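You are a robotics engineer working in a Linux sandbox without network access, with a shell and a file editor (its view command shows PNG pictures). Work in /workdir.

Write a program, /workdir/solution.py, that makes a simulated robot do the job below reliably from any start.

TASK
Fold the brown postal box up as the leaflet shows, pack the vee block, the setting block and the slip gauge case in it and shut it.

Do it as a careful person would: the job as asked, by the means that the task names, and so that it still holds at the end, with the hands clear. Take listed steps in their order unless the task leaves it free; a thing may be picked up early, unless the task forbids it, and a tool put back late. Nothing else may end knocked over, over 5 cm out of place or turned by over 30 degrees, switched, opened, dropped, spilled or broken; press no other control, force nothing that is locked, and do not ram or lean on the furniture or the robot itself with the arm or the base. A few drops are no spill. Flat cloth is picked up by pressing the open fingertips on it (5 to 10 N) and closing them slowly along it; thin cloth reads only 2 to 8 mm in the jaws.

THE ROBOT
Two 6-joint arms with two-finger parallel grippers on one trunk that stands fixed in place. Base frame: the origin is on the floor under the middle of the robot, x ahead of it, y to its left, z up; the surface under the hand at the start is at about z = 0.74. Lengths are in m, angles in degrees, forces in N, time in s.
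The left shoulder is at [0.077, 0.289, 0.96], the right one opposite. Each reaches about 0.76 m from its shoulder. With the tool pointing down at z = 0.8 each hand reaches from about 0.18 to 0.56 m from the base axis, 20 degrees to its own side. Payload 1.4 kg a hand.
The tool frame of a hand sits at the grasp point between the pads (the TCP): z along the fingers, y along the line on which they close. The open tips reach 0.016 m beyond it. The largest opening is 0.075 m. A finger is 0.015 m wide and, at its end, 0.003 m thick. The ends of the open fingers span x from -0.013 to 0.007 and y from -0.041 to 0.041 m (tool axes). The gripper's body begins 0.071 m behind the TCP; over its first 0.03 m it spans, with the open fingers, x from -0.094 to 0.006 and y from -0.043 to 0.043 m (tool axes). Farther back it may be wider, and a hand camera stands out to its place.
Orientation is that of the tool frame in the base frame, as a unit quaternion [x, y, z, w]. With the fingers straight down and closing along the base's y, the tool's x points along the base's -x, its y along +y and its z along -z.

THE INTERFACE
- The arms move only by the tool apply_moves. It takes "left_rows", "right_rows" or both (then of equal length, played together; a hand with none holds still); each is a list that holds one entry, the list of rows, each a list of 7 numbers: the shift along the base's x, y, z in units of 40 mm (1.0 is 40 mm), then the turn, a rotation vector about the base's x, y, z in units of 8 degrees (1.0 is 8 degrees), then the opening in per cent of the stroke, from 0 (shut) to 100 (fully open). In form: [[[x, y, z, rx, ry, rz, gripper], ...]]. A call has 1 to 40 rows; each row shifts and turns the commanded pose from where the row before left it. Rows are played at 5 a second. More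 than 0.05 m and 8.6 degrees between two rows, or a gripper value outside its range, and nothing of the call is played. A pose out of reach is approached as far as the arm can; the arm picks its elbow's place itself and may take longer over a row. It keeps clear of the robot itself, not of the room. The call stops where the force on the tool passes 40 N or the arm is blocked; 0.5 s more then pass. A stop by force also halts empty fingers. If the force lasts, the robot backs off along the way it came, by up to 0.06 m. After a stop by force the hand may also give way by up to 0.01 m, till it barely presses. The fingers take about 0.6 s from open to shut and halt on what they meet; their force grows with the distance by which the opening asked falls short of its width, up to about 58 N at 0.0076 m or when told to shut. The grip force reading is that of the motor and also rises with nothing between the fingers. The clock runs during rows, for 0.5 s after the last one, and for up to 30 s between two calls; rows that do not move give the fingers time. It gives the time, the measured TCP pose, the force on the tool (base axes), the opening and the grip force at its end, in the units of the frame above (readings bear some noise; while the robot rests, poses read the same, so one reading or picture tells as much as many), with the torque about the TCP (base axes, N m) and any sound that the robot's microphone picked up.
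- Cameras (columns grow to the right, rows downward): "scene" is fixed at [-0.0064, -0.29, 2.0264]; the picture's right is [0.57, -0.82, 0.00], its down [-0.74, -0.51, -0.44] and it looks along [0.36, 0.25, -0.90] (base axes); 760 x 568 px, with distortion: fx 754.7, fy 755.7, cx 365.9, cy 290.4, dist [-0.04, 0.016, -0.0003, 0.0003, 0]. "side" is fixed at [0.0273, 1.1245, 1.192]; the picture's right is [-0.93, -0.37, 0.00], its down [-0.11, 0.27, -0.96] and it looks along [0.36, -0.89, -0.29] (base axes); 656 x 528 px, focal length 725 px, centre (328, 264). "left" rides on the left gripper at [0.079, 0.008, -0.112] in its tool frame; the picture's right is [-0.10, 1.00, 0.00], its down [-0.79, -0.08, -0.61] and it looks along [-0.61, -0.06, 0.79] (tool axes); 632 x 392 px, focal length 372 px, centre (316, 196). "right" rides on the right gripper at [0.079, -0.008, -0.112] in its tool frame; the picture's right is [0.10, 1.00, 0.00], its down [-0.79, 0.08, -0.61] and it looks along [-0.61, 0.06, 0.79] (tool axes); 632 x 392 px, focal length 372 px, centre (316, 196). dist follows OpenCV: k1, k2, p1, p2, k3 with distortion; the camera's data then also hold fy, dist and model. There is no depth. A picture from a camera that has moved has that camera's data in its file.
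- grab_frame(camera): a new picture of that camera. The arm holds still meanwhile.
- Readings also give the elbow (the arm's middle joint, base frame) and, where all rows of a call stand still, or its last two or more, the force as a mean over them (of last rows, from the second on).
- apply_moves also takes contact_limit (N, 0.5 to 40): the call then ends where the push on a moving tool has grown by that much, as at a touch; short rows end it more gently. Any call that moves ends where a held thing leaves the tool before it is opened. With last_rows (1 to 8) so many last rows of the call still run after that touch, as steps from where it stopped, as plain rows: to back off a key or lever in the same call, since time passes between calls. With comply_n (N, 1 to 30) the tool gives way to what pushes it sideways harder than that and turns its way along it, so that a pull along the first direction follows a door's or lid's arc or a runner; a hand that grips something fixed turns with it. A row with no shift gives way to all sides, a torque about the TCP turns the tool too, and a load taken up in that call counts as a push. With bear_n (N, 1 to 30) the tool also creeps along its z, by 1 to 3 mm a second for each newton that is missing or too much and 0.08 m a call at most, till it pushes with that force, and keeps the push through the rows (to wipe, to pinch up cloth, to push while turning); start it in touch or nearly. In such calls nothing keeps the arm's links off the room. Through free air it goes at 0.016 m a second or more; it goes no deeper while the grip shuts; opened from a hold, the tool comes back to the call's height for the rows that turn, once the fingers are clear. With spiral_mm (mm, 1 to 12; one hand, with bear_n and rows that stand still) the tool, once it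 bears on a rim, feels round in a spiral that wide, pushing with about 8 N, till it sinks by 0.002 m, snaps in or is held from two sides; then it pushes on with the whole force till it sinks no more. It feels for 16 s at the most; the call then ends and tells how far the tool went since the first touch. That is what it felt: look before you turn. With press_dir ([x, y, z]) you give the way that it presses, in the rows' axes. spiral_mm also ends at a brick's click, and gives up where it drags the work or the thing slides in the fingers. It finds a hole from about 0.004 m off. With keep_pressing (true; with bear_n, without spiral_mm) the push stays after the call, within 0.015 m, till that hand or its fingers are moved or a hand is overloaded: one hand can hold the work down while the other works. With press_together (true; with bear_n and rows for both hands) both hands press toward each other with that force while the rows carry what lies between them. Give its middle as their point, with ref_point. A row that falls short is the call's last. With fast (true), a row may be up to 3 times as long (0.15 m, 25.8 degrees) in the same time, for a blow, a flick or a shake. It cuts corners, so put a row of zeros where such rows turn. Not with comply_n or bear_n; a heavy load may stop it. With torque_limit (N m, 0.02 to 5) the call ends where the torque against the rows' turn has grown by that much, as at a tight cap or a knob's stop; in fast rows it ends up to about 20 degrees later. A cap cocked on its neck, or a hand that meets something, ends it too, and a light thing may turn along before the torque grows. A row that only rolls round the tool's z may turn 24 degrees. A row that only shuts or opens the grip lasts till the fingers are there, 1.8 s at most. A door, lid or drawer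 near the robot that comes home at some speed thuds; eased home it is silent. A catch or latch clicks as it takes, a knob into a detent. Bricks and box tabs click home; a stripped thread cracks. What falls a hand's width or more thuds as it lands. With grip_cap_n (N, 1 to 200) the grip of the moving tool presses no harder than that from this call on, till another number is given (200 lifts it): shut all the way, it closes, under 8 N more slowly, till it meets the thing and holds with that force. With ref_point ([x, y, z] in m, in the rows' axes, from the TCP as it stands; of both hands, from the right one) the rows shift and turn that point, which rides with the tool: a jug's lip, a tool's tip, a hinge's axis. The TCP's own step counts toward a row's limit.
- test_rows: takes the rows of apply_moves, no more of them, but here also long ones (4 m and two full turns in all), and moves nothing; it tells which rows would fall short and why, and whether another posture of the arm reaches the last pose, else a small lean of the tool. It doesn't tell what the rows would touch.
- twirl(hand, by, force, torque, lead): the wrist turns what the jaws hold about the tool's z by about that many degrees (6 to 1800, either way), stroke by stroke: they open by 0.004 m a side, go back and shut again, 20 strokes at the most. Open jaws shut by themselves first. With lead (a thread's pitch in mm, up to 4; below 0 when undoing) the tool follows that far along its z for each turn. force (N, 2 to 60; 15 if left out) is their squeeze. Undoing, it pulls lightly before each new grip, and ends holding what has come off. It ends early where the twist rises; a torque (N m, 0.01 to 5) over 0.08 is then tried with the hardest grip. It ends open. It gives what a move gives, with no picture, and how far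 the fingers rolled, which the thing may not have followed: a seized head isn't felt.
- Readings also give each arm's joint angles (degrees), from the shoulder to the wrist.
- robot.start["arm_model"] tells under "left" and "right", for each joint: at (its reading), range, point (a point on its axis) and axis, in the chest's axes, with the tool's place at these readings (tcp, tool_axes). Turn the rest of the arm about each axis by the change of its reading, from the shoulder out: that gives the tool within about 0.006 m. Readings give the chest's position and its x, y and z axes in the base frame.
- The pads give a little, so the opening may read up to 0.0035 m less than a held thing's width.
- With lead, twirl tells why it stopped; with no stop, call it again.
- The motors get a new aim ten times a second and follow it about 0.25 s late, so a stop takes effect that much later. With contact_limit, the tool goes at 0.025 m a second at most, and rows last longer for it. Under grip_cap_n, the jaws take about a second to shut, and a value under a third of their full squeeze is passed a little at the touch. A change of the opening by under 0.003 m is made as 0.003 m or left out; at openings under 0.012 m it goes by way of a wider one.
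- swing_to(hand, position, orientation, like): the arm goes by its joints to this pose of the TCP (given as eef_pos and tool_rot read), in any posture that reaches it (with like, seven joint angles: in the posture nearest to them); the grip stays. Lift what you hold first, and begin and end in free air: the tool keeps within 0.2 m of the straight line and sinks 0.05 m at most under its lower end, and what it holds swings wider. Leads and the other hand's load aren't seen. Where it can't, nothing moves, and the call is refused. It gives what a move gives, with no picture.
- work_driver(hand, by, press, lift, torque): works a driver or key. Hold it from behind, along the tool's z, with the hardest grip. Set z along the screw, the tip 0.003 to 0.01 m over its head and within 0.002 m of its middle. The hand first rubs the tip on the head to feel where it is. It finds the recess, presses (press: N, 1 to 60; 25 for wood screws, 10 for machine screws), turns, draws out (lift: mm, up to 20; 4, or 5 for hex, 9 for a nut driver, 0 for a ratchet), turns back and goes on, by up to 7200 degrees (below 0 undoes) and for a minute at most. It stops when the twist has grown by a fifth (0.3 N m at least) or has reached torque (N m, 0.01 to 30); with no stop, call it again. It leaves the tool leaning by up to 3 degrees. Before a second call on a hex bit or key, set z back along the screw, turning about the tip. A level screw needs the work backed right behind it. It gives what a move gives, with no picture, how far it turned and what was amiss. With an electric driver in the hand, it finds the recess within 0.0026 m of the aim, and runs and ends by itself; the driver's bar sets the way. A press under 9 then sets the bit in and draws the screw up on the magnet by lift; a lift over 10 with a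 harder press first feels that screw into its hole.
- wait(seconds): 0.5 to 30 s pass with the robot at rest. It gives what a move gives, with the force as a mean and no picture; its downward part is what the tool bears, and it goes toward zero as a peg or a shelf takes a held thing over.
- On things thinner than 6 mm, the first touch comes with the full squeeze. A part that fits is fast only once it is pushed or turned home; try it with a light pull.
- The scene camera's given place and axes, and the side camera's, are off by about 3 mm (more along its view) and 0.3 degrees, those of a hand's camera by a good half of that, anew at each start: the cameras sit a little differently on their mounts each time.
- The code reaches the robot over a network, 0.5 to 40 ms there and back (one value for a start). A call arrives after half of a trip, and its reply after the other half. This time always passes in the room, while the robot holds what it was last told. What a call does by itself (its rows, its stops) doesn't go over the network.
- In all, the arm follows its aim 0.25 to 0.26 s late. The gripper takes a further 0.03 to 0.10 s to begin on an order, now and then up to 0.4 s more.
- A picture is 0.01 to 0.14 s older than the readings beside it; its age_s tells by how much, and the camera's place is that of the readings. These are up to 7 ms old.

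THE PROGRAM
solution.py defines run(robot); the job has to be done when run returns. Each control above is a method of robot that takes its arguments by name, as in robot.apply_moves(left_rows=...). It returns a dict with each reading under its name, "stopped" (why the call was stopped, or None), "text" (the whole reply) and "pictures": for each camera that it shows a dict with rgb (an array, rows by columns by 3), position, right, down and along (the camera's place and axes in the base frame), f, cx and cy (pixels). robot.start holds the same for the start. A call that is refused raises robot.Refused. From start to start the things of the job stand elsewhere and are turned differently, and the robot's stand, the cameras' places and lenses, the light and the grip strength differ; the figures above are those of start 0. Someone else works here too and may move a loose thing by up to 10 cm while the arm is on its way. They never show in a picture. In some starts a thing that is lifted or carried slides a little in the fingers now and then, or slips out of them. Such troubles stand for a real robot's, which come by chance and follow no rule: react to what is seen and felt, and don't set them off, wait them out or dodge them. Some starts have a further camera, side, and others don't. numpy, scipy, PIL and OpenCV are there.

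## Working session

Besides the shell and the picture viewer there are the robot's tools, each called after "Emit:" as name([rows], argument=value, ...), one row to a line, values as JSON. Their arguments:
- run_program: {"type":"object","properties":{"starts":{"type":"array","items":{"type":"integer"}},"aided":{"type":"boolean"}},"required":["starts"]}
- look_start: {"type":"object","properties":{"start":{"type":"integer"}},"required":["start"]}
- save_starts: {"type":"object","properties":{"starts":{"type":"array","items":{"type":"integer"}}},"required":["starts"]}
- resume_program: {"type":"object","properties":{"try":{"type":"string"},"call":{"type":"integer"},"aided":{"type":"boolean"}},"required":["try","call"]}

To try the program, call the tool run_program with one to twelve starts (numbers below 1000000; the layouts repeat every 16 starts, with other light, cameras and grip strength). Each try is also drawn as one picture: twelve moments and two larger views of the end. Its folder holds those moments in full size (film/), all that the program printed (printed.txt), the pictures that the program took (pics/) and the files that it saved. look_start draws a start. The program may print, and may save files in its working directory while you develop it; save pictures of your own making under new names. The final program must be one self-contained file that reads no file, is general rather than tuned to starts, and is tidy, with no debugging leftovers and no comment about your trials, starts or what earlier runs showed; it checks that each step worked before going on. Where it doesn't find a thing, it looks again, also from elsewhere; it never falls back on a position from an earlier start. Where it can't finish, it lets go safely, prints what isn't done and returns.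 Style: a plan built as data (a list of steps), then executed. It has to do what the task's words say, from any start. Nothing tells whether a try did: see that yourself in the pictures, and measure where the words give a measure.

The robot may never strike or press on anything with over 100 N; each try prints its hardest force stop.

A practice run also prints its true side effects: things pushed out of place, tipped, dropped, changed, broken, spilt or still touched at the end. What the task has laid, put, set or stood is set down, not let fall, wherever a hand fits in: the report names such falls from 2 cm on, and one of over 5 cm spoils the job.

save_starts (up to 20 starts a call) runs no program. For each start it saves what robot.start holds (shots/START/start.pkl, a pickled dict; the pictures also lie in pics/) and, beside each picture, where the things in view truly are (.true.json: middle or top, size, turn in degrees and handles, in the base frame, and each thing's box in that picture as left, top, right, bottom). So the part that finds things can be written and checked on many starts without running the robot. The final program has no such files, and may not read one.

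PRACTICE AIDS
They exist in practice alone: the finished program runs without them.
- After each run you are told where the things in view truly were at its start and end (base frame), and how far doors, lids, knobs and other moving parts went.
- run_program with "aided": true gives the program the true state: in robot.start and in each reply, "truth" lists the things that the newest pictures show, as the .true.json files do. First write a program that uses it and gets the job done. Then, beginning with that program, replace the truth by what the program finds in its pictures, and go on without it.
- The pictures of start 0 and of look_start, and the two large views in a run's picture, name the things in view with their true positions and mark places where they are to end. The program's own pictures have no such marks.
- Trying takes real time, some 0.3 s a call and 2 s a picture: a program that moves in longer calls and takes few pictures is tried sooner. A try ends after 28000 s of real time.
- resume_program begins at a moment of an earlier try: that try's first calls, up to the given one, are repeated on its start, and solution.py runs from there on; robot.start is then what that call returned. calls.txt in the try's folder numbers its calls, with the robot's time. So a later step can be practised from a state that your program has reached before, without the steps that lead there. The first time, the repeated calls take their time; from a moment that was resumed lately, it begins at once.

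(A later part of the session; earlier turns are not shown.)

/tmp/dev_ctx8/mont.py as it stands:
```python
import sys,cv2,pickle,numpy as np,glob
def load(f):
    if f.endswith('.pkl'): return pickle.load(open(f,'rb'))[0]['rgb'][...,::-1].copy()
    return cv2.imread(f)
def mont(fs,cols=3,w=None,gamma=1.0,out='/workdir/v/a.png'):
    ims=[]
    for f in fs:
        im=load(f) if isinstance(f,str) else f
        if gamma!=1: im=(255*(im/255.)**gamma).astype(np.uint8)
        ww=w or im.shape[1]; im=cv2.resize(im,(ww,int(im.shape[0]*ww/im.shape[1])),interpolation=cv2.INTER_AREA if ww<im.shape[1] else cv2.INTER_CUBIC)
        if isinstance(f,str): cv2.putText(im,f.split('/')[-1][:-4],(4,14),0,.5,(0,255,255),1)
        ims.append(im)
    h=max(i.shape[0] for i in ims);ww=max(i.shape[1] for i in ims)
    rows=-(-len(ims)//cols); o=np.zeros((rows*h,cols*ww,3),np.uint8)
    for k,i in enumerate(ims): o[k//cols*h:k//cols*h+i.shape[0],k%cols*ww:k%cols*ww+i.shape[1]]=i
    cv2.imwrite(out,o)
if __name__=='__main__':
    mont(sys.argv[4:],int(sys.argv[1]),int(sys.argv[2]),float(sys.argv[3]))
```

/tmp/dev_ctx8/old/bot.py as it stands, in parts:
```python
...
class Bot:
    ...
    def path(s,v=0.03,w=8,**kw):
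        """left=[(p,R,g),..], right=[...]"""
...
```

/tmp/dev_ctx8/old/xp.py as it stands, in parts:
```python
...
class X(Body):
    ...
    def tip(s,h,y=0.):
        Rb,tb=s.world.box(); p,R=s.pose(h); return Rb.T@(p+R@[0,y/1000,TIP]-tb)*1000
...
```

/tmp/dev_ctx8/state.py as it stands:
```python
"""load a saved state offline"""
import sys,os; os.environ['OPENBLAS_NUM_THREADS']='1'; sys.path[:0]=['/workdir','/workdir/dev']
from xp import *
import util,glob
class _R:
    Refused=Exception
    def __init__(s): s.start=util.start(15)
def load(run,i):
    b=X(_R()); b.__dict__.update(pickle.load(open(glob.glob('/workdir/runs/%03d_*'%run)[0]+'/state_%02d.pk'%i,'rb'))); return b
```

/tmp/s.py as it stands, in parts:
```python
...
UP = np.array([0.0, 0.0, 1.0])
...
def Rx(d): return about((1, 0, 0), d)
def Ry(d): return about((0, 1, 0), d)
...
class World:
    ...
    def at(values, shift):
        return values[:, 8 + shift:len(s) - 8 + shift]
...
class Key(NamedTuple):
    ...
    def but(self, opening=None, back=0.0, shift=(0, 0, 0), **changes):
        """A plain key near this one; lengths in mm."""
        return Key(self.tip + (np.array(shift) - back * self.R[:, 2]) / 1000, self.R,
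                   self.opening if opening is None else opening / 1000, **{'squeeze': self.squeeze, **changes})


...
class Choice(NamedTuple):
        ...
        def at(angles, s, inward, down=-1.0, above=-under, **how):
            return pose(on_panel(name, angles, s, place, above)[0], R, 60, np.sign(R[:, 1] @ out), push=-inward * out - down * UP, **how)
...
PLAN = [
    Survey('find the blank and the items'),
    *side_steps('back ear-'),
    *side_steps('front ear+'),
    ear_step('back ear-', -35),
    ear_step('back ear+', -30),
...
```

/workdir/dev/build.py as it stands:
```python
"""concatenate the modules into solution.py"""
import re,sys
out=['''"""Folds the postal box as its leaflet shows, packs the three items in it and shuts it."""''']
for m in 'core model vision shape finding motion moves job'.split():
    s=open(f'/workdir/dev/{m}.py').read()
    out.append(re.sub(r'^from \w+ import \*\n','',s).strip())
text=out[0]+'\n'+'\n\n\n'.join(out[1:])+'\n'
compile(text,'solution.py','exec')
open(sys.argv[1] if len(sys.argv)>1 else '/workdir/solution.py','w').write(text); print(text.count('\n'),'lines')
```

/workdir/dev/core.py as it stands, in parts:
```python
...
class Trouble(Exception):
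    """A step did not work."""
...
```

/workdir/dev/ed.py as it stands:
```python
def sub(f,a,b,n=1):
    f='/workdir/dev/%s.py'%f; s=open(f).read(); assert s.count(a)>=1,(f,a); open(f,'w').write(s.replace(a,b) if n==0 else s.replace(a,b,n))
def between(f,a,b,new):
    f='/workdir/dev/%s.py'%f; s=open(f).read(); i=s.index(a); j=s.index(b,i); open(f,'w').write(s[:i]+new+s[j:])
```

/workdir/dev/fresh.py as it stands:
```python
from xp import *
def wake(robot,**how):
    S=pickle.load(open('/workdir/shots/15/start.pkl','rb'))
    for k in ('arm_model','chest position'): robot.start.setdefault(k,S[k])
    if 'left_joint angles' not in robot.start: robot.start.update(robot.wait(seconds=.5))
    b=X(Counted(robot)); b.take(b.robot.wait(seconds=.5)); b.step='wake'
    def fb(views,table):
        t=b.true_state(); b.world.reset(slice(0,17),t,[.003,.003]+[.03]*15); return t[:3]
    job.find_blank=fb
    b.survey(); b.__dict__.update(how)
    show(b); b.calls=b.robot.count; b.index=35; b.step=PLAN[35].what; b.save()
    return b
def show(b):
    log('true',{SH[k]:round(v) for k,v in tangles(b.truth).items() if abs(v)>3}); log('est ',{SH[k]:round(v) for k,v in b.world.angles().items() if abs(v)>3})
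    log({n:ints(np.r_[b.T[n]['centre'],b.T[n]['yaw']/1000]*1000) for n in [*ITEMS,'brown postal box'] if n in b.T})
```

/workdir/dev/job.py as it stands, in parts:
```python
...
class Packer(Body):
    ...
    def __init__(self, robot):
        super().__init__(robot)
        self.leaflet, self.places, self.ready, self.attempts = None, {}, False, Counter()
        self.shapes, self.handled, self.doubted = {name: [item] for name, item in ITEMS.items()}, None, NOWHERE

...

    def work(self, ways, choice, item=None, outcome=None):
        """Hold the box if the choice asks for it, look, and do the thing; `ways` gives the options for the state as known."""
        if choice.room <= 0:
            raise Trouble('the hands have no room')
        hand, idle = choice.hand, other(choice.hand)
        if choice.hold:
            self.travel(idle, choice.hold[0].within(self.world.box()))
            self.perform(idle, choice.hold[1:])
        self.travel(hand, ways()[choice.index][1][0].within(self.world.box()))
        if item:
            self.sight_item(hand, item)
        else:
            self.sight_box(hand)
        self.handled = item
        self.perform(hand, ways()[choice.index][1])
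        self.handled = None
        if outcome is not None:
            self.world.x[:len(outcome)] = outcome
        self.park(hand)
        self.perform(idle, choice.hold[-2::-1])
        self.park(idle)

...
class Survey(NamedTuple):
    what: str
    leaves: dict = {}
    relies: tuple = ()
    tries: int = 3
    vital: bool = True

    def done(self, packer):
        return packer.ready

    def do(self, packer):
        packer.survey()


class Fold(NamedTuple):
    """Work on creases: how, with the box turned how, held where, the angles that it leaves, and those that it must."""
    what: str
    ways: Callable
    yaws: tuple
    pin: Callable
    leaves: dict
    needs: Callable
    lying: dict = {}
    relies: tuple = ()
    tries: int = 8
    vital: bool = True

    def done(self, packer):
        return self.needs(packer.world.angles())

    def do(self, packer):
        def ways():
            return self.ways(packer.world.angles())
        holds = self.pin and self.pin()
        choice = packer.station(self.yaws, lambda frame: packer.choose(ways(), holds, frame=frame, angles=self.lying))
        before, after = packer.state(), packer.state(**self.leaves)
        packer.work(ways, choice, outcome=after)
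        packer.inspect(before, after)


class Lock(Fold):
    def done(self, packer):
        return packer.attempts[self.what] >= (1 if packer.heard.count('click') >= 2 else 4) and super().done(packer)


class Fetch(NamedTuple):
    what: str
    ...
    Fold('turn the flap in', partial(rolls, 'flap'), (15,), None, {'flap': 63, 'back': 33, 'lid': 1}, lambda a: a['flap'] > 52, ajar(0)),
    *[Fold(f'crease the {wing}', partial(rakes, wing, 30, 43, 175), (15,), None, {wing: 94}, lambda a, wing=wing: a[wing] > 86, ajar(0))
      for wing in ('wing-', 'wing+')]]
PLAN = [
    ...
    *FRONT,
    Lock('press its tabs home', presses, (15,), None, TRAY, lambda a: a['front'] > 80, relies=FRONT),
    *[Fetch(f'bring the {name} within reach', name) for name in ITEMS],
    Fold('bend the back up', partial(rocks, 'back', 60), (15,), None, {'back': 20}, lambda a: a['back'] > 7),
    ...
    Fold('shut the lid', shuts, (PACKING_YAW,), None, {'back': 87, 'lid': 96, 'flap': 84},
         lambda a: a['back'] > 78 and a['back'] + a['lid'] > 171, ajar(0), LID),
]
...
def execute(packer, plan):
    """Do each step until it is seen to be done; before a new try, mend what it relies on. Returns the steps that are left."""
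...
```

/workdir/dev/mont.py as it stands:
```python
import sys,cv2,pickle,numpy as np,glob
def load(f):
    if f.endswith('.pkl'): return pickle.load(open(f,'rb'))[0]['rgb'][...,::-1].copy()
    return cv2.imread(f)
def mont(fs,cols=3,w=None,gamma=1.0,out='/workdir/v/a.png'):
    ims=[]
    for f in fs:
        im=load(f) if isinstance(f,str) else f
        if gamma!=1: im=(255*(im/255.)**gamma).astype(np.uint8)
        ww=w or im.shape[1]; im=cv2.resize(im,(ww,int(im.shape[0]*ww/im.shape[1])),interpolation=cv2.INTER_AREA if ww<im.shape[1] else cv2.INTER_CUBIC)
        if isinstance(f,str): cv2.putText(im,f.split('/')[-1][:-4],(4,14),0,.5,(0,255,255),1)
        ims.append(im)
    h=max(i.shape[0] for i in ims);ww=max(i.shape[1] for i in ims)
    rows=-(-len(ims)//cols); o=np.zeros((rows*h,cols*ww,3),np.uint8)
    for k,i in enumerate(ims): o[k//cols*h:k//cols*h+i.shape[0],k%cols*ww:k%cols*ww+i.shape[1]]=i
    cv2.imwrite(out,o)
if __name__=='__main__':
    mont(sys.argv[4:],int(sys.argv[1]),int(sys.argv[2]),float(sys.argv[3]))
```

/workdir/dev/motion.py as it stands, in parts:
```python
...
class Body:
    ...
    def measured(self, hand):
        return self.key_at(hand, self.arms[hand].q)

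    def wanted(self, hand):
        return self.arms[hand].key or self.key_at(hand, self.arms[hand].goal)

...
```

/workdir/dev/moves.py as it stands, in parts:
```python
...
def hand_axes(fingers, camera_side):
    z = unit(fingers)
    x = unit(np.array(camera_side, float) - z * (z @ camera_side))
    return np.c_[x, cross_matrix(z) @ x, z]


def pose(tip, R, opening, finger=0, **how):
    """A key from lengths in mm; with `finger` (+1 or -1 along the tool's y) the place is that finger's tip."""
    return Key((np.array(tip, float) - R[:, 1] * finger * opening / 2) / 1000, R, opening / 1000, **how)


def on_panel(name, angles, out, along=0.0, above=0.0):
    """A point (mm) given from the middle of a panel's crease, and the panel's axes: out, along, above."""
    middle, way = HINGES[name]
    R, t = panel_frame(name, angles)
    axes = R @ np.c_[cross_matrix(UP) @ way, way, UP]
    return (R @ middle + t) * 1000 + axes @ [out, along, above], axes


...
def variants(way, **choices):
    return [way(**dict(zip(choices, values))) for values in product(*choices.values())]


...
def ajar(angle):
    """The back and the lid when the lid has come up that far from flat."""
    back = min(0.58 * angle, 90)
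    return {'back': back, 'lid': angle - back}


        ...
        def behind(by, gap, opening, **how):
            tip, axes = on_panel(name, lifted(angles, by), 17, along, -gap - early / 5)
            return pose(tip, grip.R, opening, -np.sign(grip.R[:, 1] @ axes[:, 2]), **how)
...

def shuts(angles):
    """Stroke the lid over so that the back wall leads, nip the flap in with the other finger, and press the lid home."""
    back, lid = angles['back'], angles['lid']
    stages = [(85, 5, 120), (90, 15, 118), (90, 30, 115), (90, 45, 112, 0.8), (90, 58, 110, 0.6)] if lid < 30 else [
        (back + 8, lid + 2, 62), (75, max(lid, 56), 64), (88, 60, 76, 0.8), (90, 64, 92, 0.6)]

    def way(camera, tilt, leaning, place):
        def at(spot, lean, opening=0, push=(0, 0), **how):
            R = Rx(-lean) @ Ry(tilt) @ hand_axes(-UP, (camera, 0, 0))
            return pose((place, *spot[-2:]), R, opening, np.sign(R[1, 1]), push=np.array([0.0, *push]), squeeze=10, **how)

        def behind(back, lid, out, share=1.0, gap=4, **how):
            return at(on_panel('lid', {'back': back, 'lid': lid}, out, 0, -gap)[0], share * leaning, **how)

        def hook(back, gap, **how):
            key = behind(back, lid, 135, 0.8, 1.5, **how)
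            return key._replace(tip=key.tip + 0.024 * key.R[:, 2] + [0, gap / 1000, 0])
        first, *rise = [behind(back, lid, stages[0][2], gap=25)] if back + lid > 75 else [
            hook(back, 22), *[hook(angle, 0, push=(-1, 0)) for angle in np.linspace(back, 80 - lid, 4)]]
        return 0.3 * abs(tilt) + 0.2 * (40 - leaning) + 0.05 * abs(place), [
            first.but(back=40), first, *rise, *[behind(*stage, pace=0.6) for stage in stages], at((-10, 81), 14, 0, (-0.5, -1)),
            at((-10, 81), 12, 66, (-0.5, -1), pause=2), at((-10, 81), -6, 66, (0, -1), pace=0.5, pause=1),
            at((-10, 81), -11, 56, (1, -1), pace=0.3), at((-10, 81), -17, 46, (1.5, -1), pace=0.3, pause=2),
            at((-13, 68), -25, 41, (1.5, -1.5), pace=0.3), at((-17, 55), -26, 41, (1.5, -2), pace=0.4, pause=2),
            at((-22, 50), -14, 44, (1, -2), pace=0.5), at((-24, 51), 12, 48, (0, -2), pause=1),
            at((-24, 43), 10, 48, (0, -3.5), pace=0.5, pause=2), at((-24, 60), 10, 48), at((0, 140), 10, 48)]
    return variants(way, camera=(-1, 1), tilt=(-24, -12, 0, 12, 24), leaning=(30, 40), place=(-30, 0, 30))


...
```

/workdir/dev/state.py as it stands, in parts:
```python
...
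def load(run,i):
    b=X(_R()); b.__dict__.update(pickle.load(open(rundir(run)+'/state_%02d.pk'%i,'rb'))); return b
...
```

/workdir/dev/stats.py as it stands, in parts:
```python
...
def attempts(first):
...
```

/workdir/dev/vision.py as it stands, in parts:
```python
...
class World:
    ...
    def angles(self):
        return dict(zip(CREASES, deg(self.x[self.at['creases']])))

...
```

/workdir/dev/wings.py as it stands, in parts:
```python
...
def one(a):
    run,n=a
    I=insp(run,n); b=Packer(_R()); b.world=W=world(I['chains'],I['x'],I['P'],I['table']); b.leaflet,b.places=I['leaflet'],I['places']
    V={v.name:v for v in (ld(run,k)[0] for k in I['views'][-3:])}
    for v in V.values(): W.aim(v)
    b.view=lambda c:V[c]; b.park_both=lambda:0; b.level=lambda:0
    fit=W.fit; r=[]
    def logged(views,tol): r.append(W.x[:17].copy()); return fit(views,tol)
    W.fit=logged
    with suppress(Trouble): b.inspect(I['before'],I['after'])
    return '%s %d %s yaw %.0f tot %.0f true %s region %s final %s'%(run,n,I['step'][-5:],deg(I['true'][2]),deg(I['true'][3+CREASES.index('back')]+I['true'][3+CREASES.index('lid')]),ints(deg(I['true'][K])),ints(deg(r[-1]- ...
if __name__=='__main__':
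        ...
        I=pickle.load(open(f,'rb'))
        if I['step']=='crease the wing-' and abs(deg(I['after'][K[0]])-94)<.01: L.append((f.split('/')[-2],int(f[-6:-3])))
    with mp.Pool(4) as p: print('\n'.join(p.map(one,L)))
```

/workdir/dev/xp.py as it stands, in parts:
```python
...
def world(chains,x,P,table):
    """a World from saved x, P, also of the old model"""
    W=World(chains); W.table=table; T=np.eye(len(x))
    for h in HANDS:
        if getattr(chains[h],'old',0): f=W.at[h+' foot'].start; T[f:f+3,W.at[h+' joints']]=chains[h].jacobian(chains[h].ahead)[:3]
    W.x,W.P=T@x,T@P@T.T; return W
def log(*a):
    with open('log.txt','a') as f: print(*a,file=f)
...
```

```bash
cd /workdir && sed -i "s#L.append((f.split('/')\[-2\],#L.append((f.rsplit('/',1)[0],#; s#%(run,n,I\['step'\]\[-5:\]#%(run[14:],n,''#; s/Pool(4)/Pool(2)/" dev/wings.py && time OMP_NUM_THREADS=1 timeout 300 python3 dev/wings.py
```

```text
160_start21 159  yaw 15 tot 34 true (92,71) region (2,1) final (5,2)
160_start23 134  yaw 33 tot 30 true (91,71) region (3,3) final (2,2)
160_start24 140  yaw 16 tot 37 true (93,60) region (2,5) final (6,5)
160_start26 153  yaw 35 tot 31 true (92,71) region (1,3) final (-1,3)
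160_start27 130  yaw 23 tot 37 true (92,60) region (10,4) final (14,4)
160_start28 135  yaw 15 tot 33 true (89,69) region (4,5) final (1,4)
160_start29 141  yaw 27 tot 35 true (90,68) region (-2,3) final (5,4)
160_start34 141  yaw 15 tot 35 true (92,71) region (2,3) final (16,3)
163_start48 146  yaw 14 tot 34 true (94,72) region (9,3) final (13,3)
163_start49 139  yaw 15 tot 34 true (95,71) region (8,4) final (19,3)
163_start51 137  yaw 15 tot 34 true (95,70) region (-1,5) final (0,5)
163_start52 140  yaw 24 tot 33 true (93,71) region (7,2) final (18,2)
163_start54 146  yaw 19 tot 36 true (93,71) region (2,5) final (13,5)
163_start57 134  yaw 16 tot 34 true (93,60) region (10,3) final (18,3)
163_start63 118  yaw 32 tot 36 true (95,71) region (8,2) final (13,2)
170_start114 136  yaw 30 tot 37 true (93,71) region (2,2) final (1,2)
170_start130 140  yaw 28 tot 33 true (94,71) region (0,3) final (-1,4)
170_start132 121  yaw 25 tot 35 true (93,71) region (8,3) final (19,4)
170_start133 187  yaw 15 tot 36 true (92,71) region (2,-1) final (4,-0)
170_start138 166  yaw 22 tot 35 true (92,68) region (2,3) final (15,3)
170_start143 114  yaw 33 tot 34 true (94,68) region (0,3) final (14,3)
170_start154 151  yaw 26 tot 35 true (94,71) region (0,3) final (-1,4)
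170_start52 142  yaw 24 tot 35 true (93,71) region (9,2) final (19,2)
179_start170 164  yaw 34 tot 32 true (95,68) region (-1,3) final (0,3)
179_start176 137  yaw 15 tot 37 true (94,71) region (1,3) final (-1,4)
179_start181 148  yaw 20 tot 36 true (92,73) region (2,5) final (4,5)
179_start183 144  yaw 19 tot 37 true (93,60) region (9,4) final (17,3)
real	0m23.881s
user	0m42.685s
sys	0m0.465s
```

```bash
cd /workdir/dev && python3 - <<'E'
from ed import *
sub('moves',"""def shuts(angles):""",'''def opens(angles):
    """Push the standing lid back down, from inside, with the shut fingers."""
    def way(leaning, tilt, camera):
        keys = [pose(on_panel('lid', {'back': 85 * share, 'lid': 30 * share}, 35, 0, 4 + 10 * share)[0],
                     Rx(leaning * (0.3 + 0.7 * share)) @ Ry(tilt) @ hand_axes(-UP, (camera, 0, 0)), 0, push=2 * (share - 1) * UP, pace=0.6)
                for share in (1, 0.75, 0.5, 0.25, 0)]
        return 0.3 * abs(tilt) + 0.3 * (46 - leaning), [keys[0].but(back=60), *keys, *keys[::-1], keys[0].but(back=60)]
    return variants(way, leaning=(38, 46), tilt=(-24, -12, 0, 12, 24), camera=(-1, 1))


def shuts(angles):''')
sub('moves',"""*[behind(*stage, pace=0.6) for stage in stages], at((-10, 81), 14, 0, (-0.5, -1)),
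""","""*[behind(*stage, pace=0.6) for stage in stages],
            at((-10, 81), 14, 0, (-0.5, -1), note='lowered'),
""")
sub('job',"self.leaflet, self.places, self.ready, self.attempts = None, {}, False, Counter()","self.leaflet, self.places, self.ready, self.attempts, self.snags = None, {}, False, Counter(), 0")
sub('job',"""    def work(self, ways,""","""    def lowered(self, hand):
        if self.measured(hand).tip[2] > self.wanted(hand).tip[2] + 0.016:
            self.snags += 1
            raise Trouble('the lid has caught on its way down')

    def work(self, ways,""")
sub('job','''    """Work on creases: how, with the box turned how, held where, the angles that it leaves, and those that it must."""
''','''    """Work on creases: how, with the box turned how, held where, the angles that it leaves, and those that it must.
    Where the pictures can't tell all, `times` gives how often it has to be done at the least."""
''')
sub('job',"""    vital: bool = True

    def done(self, packer):
        return self.needs(packer.world.angles())
""","""    vital: bool = True
    times: Callable = lambda packer: 0

    def done(self, packer):
        return packer.attempts[self.what] >= self.times(packer) and self.needs(packer.world.angles())
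""")
sub('job',"""class Lock(Fold):
    def done(self, packer):
        return packer.attempts[self.what] >= (1 if packer.heard.count('click') >= 2 else 4) and super().done(packer)


""","")
sub('job',"""    Lock('press its tabs home', presses, (15,), None, TRAY, lambda a: a['front'] > 80, relies=FRONT),
""","""    Fold('press its tabs home', presses, (15,), None, TRAY, lambda a: a['front'] > 80, relies=FRONT,
         times=lambda packer: 1 if packer.heard.count('click') >= 2 else 4),
""")
sub('job',"""LID = [
""","""REOPEN = Fold('lay the lid back', opens, (15,), None, {'back': 36, 'lid': 0}, lambda a: a['back'] + a['lid'] < 60, ajar(0),
              vital=False, times=lambda packer: packer.snags)
LID = [
""")
sub('job',"""lambda a, wing=wing: a[wing] > 86, ajar(0))
      for wing in ('wing-', 'wing+')]]""","""lambda a, wing=wing: a[wing] > 86, ajar(0),
           [REOPEN], 12, times=lambda packer: 2 + packer.snags) for wing in ('wing-', 'wing+')]]""")
E
grep -n "Lock" *.py; cd .. ; cat > solution.py <<'E'
import sys; sys.path[:0]=['/workdir/dev','/workdir']
from fresh import *
def run(robot):
    b=wake(robot,detail=('lay the',))
    for s in LID[-2:]: b.attempts[s.what]=2
    log(execute(b,[PLAN[35]._replace(tries=3)]) and 'FAILED'); show(b)
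E
```

```text
(no output)
```

Emit:
resume_program(try="195_start32108", call=518, aided=true)

```text
start 32108: the program ran to its end; ended at 1404 s after 122 calls; force stops 0; side effects: none; picture: runs/197_start32108/film.png
truly, at the start (base frame, m): brown postal box middle [0.358, 0.067, 0.741], turned -76.0 degrees; vee block middle [0.475, -0.22, 0.752], turned 118.0 degrees; brown postal box inside top [0.36, 0.067, 0.743], turned -76.0 degrees; setting block middle [0.633, -0.103, 0.75], turned 36.0 degrees; slip gauge case middle [0.507, -0.126, 0.751], turned 161.0 degrees; brown postal box front wall middle [0.27, 0.044, 0.741], turned to -0.0 degrees (shut 90.0, open 0.0); brown postal box wall top middle [0.249, 0.039, 0.741], turned to -0.0 degrees (shut 90.0, open 0.0); brown postal box inner wall middle [0.227, 0.033, 0.741], turned to 0.0 degrees (shut 90.0, open 0.0); brown postal box left front ear middle [0.245, 0.141, 0.741], turned to 0.0 degrees (shut 90.0, open 0.0); brown postal box left side middle [0.333, 0.164, 0.741], turned to 0.0 degrees (shut 90.0, open 0.0); brown postal box right front ear middle [0.295, -0.053, 0.741], turned to 0.0 degrees (shut 90.0, open 0.0); brown postal box right side middle [0.383, -0.031, 0.741], turned to 0.0 degrees (shut 90.0, open 0.0); brown postal box back wall middle [0.446, 0.089, 0.741], turned to -0.0 degrees (shut 90.0, open 0.0); brown postal box left back ear middle [0.421, 0.186, 0.741], turned to 0.0 degrees (shut 90.0, open 0.0); brown postal box right back ear middle [0.471, -0.008, 0.741], turned to 0.0 degrees (shut 90.0, open 0.0); brown postal box lid middle [0.529, 0.111, 0.741], turned to 0.0 degrees (shut 90.0, open 0.0)
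truly, at the end (base frame, m): brown postal box middle [0.413, 0.063, 0.741], turned -16.0 degrees; vee block middle [0.445, 0.031, 0.755], turned 73.0 degrees; brown postal box inside top [0.414, 0.064, 0.743], turned -16.0 degrees; setting block middle [0.377, 0.054, 0.753], turned -18.0 degrees; slip gauge case middle [0.425, 0.105, 0.754], turned 162.0 degrees; brown postal box left back ear middle [0.375, 0.145, 0.76], turned to 89.3 degrees (shut 90.0, open 0.0); brown postal box back wall middle [0.433, 0.132, 0.761], turned to 86.9 degrees (shut 90.0, open 0.0); brown postal box left lid wing middle [0.342, 0.089, 0.762], turned to 96.0 degrees (shut 90.0, open 0.0); brown postal box left side middle [0.335, 0.085, 0.761], turned to 90.7 degrees (shut 90.0, open 0.0); brown postal box wall top middle [0.394, -0.003, 0.779], turned to 89.4 degrees (shut 90.0, open 0.0); brown postal box front wall middle [0.393, -0.006, 0.761], turned to 89.2 degrees (shut 90.0, open 0.0); brown postal box inner wall middle [0.395, 0.001, 0.761], turned to 89.5 degrees (shut 90.0, open 0.0); brown postal box lid middle [0.415, 0.069, 0.776], turned to 95.8 degrees (shut 90.0, open 0.0); brown postal box lid flap middle [0.396, 0.005, 0.758], turned to 83.5 degrees (shut 90.0, open 0.0); brown postal box right lid wing middle [0.487, 0.047, 0.762], turned to 97.9 degrees (shut 90.0, open 0.0); brown postal box right side middle [0.491, 0.04, 0.761], turned to 90.2 degrees (shut 90.0, open 0.0)
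truly, parts that move: brown postal box front wall turns from 90 (shut) to 0 (open) degrees: -0 at the start, -0 to 89.2 on the way, 89.2 at the end; brown postal box wall top turns from 90 (shut) to 0 (open) degrees: -0 at the start, -0 to 89.4 on the way, 89.4 at the end; brown postal box inner wall turns from 90 (shut) to 0 (open) degrees: 0 at the start, 0 to 89.5 on the way, 89.5 at the end; brown postal box left front ear turns from 90 (shut) to 0 (open) degrees: 0 at the start, 0 to 89.5 on the way, 89.5 at the end; brown postal box left side turns from 90 (shut) to 0 (open) degrees: 0 at the start, 0 to 92 on the way, 90.7 at the end; brown postal box right front ear turns from 90 (shut) to 0 (open) degrees: 0 at the start, 0 to 0 on the way, 0 at the end; brown postal box right side turns from 90 (shut) to 0 (open) degrees: 0 at the start, 0 to 91.2 on the way, 90.2 at the end; brown postal box back wall turns from 90 (shut) to 0 (open) degrees: -0 at the start, -0.1 to 90.7 on the way, 86.9 at the end
```

```bash
cd /workdir && cat runs/197_start32108/log.txt | cut -c1-200
```

```text
    => i10 box(0,-2,0) s+=91 fe-=90 fe+=90 fl=62 peak 9
true {'fl': 62, 'w-': 87, 'w+': 95, 'be-': 87, 'bk': 37, 's-': 92, 'tp': 89, 'be+': 86, 'fr': 89, 'in': 90, 's+': 91}
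est  {'fr': 90, 'tp': 90, 'in': 90, 'bk': 37, 'fl': 58, 's+': 90, 's-': 90, 'fe+': 90, 'fe-': 90, 'be+': 85, 'be-': 89, 'w+': 97, 'w-': 87}
{'vee block': '(433,35,755,76)', 'setting block': '(365,51,753,-14)', 'slip gauge case': '(409,106,754,167)', 'brown postal box': '(400,71,741,-14)'}
35 shut the lid  t=1186.9 call=26 real=23
  Fold.do.ways left room 20 merit 112 #10 (398,68,-14)
    sight v14 corr (0,3,-2)
shut the lid: the lid has caught on its way down
    => i15 box(8,-29,11) bk=48 lid=22 peak 19 | err bk-9 lid+14 fl-44
29 turn the flap in  t=1207.6 call=35 real=68
  move_box.by_grip left room 28 merit 116 #21 (398,38,-3)
    sight v19 corr (0,5,1)
    => i20 box(3,-10,-4) peak 5 | err lid+14 fl-43
  Fold.do.ways right room 16 merit 110 #50 (406,61,11)
    sight v23 corr (-3,1,2)
turn the flap in: the fingers did not close on the card
    => i24 box(-1,0,0) fl=66 peak 10 | err bk-10 lid+14 fl-42
29 turn the flap in  t=1243.8 call=53 real=111
  Fold.do.ways right room 16 merit 108 #146 (406,60,11)
    => i28 box(0,0,-0) bk=35 lid=16 peak 11 | err lid-7 fl+43
29 lay the lid back  t=1267.2 call=62 real=144
  Fold.do.ways right room 27 merit 109 #10 (406,60,10)
   (-24,8,103) r d(-2,1,-3) F(-1,-2,1) g0/19 a(0,0,0) box(1,1,-1) s-=92 s+=91 fe-=90 be-=87 be+=86 fr=89 tp=89 in=90 bk=35 lid=16 fl=67 w-=86 w+=95
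   (0,47,65) r d(-2,-1,-3) F(0,0,1) g0/19 a(-1,1,0) box(1,1,-1) 
   (0,79,71) r d(-3,0,-3) F(0,-1,0) g0/19 a(0,0,0) box(1,1,-1) 
   (0,111,62) r d(-3,-2,-6) F(0,-1,0) g0/20 a(-1,1,0) box(1,1,-1) 
   (0,134,38) r d(-4,-8,-11) F(0,0,0) g0/19 a(-1,1,-0) box(1,1,-1) be-=86 be+=83 bk=14
   (0,144,5) r d(-3,-11,2) F(1,2,-4) g0/20 a(-2,1,0) box(1,1,-1) be-=84 bk=-0 lid=-0
   (0,144,5) r d(-3,-11,2) F(1,2,-4) g0/19 a(-2,1,-0) box(1,1,-1) 
   (0,134,38) r d(-6,-9,-13) F(0,0,1) g0/20 a(-2,1,-0) box(1,1,-1) bk=8 lid=7
   (0,111,62) r d(-4,-8,-11) F(0,0,0) g0/19 a(-2,2,-0) box(1,1,-1) 
   (0,79,71) r d(-3,-6,-8) F(0,0,1) g0/20 a(-1,1,-0) box(1,1,-1) 
   (0,47,65) r d(-2,-5,-6) F(0,1,0) g0/19 a(-1,1,-0) box(1,1,-1) 
   (-24,8,103) r d(1,-1,-1) F(-1,-1,0) g0/19 a(0,0,-0) box(1,1,-1) 
    => i32 box(1,2,-0) be-=84 be+=83 bk=8 lid=7 peak 14 | err bk+6 lid-7
30 crease the wing-  t=1293.7 call=80 real=167
  Fold.do.ways left room 20 merit 111 #7 (407,63,10)
    => i36 box(0,3,0) w-=97 peak 19
31 crease the wing+  t=1323.9 call=91 real=224
  Fold.do.ways left room 15 merit 112 #24 (406,65,11)
    => i40 box(0,-3,-0) w+=99 peak 23 | err w++7
35 shut the lid  t=1354.6 call=103 real=284
  move_box.by_grip right room 22 merit 115 #18 (406,63,10)
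    => i45 box(4,5,2) peak 8
  Fold.do.ways left room 24 merit 111 #9 (405,74,-12)
    => i49 box(9,-11,-5) be-=89 be+=89 bk=87 lid=96 fl=84 peak 7 | err lid-7
[]
true {'fl': 84, 'w-': 96, 'lid': 96, 'w+': 98, 'be-': 89, 'bk': 87, 's-': 91, 'tp': 89, 'be+': 89, 'fr': 89, 'in': 90, 's+': 90, 'fe-': 90}
est  {'fr': 90, 'tp': 90, 'in': 90, 'bk': 89, 'lid': 89, 'fl': 83, 's+': 90, 's-': 90, 'fe+': 90, 'fe-': 90, 'be+': 87, 'be-': 88, 'w+': 99, 'w-': 105}
{'vee block': '(445,31,755,73)', 'setting block': '(377,54,753,-18)', 'slip gauge case': '(425,105,754,162)', 'brown postal box': '(413,63,741,-16)'}
```

```bash
cd /workdir/dev && python3 - <<'E'
from ed import *
sub('moves',"""hand_axes(-UP, (camera, 0, 0)), 0, push=2 * (share - 1) * UP, pace=0.6)
                for share in (1, 0.75, 0.5, 0.25, 0)]""","""hand_axes(-UP, (camera, 0, 0)), 0, pace=0.6)
                for share in (1, 0.75, 0.5, 0.3)]""")
sub('job',"""REOPEN = Fold('lay the lid back', opens, (15,), None, {'back': 36, 'lid': 0}, lambda a: a['back'] + a['lid'] < 60, ajar(0),
              vital=False, times=lambda packer: packer.snags)""","""REOPEN = Fold('lay the lid back', opens, (15,), None, {'back': 30, 'lid': 10, 'flap': 63}, lambda a: a['back'] + a['lid'] < 60, ajar(0),
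              vital=False, times=lambda packer: packer.snags)""")
sub('job',"""a['back'] + a['lid'] > 171, ajar(0), LID),""","""a['back'] + a['lid'] > 171, ajar(0), [REOPEN._replace(needs=lambda a: True), *LID]),""")
E
cd /workdir && ls runs/195_start32090/pics | grep png | awk -F_ '$1>290' | sed 's/.png//; s/_scene/s/; s/_left/l/; s/_right/r/' | tr '\n' ' ' ; python3 - <<'E'
import cv2,json,glob,numpy as np
fs=sorted(glob.glob('/workdir/runs/195_start32090/pics/*_scene.png'))
c=json.load(open(fs[0][:-3]+'json')); print(list(c))
E
```

```text
295s 296l 297r 301r 311s 312l 313r 314s 316l 320s 321l 322r 326r 347s 348l 349r 351r 358s 359l 360r 361s 363l 369s 370l 371r 372s 373s 374s 375l 376r 377s 378s 379l 380r 381s 382s 383l 384r 385s 386s 387l 388r 389s 390s 391l 392r 393s 394s 395l 396r 397s 398s 399l 400r 402l 406s 407l 408r 412l 421s 422l 423r 424s 426l 430s 431l 432r 436l 447s 448l 449r 453l 461s 462l 463r 465l 471s 472l 473r 474s 476l 480s 481l 482r 484l 492s 493l 494r 496l 503s 504l 505r 506s 507s 508l 509r 510s 511s 512l 513r 514s 515s 516l 517r 518s 519s 520l 521r 522s 523s 524l 525r 526s 527s 528l 529r 530s 531s 532l 533r 534s 535s 536l 537r 538s 539s 540l 541r 542s 543s 544l 545r 546s 547s 548l 549r 550s 551s 552l 553r 554s 555s 556l 557r 558s 559s 560l 561r ['position', 'right', 'down', 'along', 'f', 'cx', 'cy', 'fy', 'dist', 'model', 'age_s']
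```

View /workdir/runs/195_start32090/film.png

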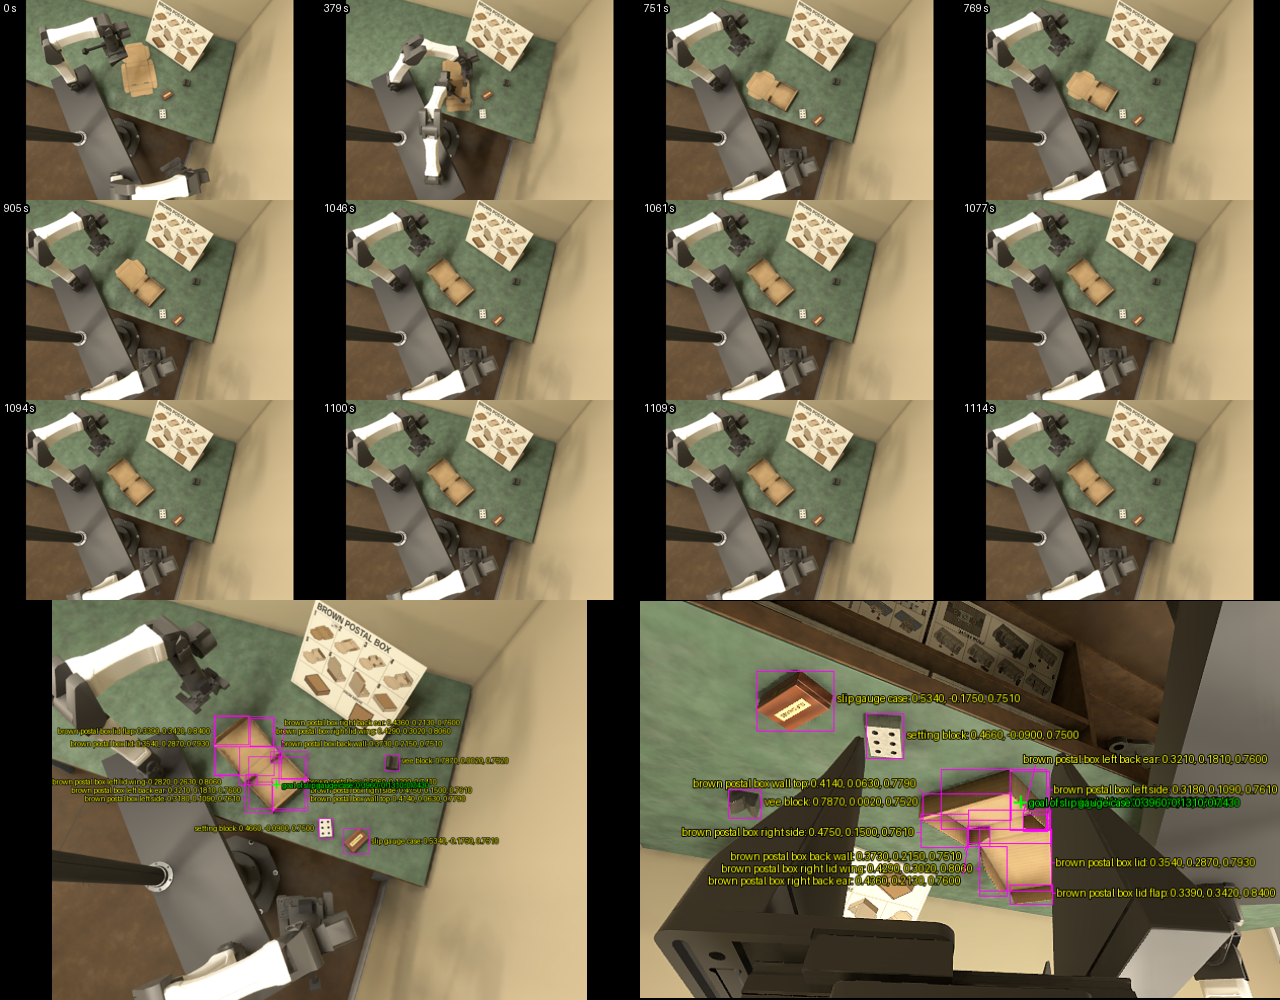

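```bash
cd /workdir && python3 - <<'E'
import sys; sys.path.insert(0,'dev')
from mont import *
P='runs/195_start32090/pics/'
ims=[]
for n in (361,369):
    im=cv2.imread(P+'%d_scene.png'%n); h,w=im.shape[:2]; im=im[int(.25*h):int(.55*h),int(.42*w):int(.78*w)].copy(); cv2.putText(im,str(n),(4,14),0,.5,(0,255,255),1); ims.append(im)
ims.insert(1,P+'363_left.png')
mont(ims,3,400,0.8)
E
awk '$2>725 && $2<752' runs/195_start32090/calls.txt | tr '\n' ';'; grep -n "ITEMS = " -A6 dev/*.py | cut -d- -f3- | cut -c1-170; grep -n "def feet" -A3 dev/motion.py;  grep -n "def solve" -B22 -A22 dev/motion.py | cut -d- -f2-
```

```text
321 725.3 s apply_moves;322 725.3 s grab_frame;323 725.4 s grab_frame;324 725.4 s grab_frame;325 727.1 s grab_frame;326 735.7 s apply_moves;327 735.7 s grab_frame;328 739.0 s apply_moves;329 740.2 s apply_moves;330 741.3 s apply_moves;331 747.6 s apply_moves;332 751.4 s apply_moves;333 751.4 s grab_frame;334 751.4 s grab_frame;335 751.4 s grab_frame;55), (72, 12)), ((-14, 25), (0, 10), (14, 25))),
         'setting block': Item((60, 40, 20), 3.0, 'steel', 1, ((-72, -55), (11, 12))),
         'slip gauge case': Item((72, 44, 22), 1.5, 'wood', 0, ((-72, 9), (72, 72)))}
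LEAFLET = np.array([[-0.21, 0, -0.02], [0.21, 0.3, 0]])
LEAFLET_LEAN = 60


108:    def feet(self):
109-        return [self.arms[hand].chain.foot[:2] for hand in HANDS]
110-
111-    def key_at(self, hand, q):
    def feet(self):
        return [self.arms[hand].chain.foot[:2] for hand in HANDS]

    def key_at(self, hand, q):
        p, R = self.world.arm(hand, q)[:2]
        return Key(p + TIP * R[:, 2], R, self.arms[hand].grip)

    def measured(self, hand):
        return self.key_at(hand, self.arms[hand].q)

    def wanted(self, hand):
        return self.arms[hand].key or self.key_at(hand, self.arms[hand].goal)

    def readings(self, hand, tip, R):
        """The joint readings at true poses, and how far each lies beyond the arm's length."""
        turn, shift = self.world.foot(hand)
        true, over = self.arms[hand].chain.inverse((tip - TIP * R[..., 2] - shift) @ turn, turn.T @ R)
        q = true
        for _ in range(3):
            q = true - self.world.joint_error(hand, q)
        return q, over

130:    def solve(self, hand, tip, R, push=None):
        """Joint angles to ask for, and by how many degrees or mm they keep within the arm's range."""
        chain = self.arms[hand].chain
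        asked, over = self.readings(hand, tip, R)
        if push is not None:
            points, axes = self.world.arm(hand, asked)[2:]
            moments = np.cross(tip[..., None, :] - points, push[..., None, :])
            asked = asked + (moments * axes).sum(-1) / STIFFNESS
        margin = deg(np.minimum(asked - chain.limits[:, 0], chain.limits[:, 1] - asked)) - [0, 0, 18, 0, 0, 0]
        return asked, np.minimum(margin.min(-1) - 2, -over * np.where(over > 0, 200, 1000))

    def joints(self, hand, keys):
        return self.solve(hand, *columns(keys, 'tip', 'R', 'push'))

    def balls(self, hand, q=None, opening=None):
        arm = self.arms[hand]
        q, opening = (arm.q, arm.opening) if q is None else (q, opening)
        return arm_balls(arm.chain, self.world.arm(hand, q), opening)

    def told_balls(self, hand, q, opening):
        """The arm as the robot's own guard against collisions sees it."""
        chain = self.arms[hand].chain
        return arm_balls(chain, chain.forward(q), opening)
```

View /workdir/v/a.png

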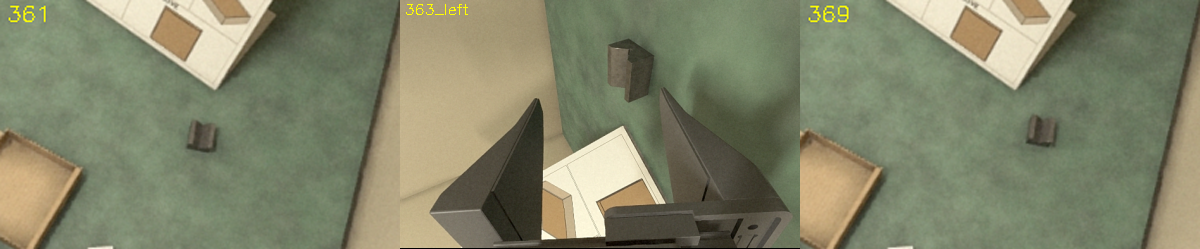

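```bash
cd /workdir
timeout 200 python3 dev/mock.py 12 | tail -3; grep -E "^[0-9]+ (crease the wing|lay|shut)" log.txt | tail -6; python3 dev/build.py && awk 'length>140' solution.py && python3 -c "import solution" && mkdir -p dev/old/run198 && cp solution.py dev/*.py dev/old/run198/
```

```text
  Fold.do.ways left room 22 merit 112 #10 (400,70,-14)
LEFT [] t=865 real=37

2374 lines
grep: log.txt: No such file or directory
```

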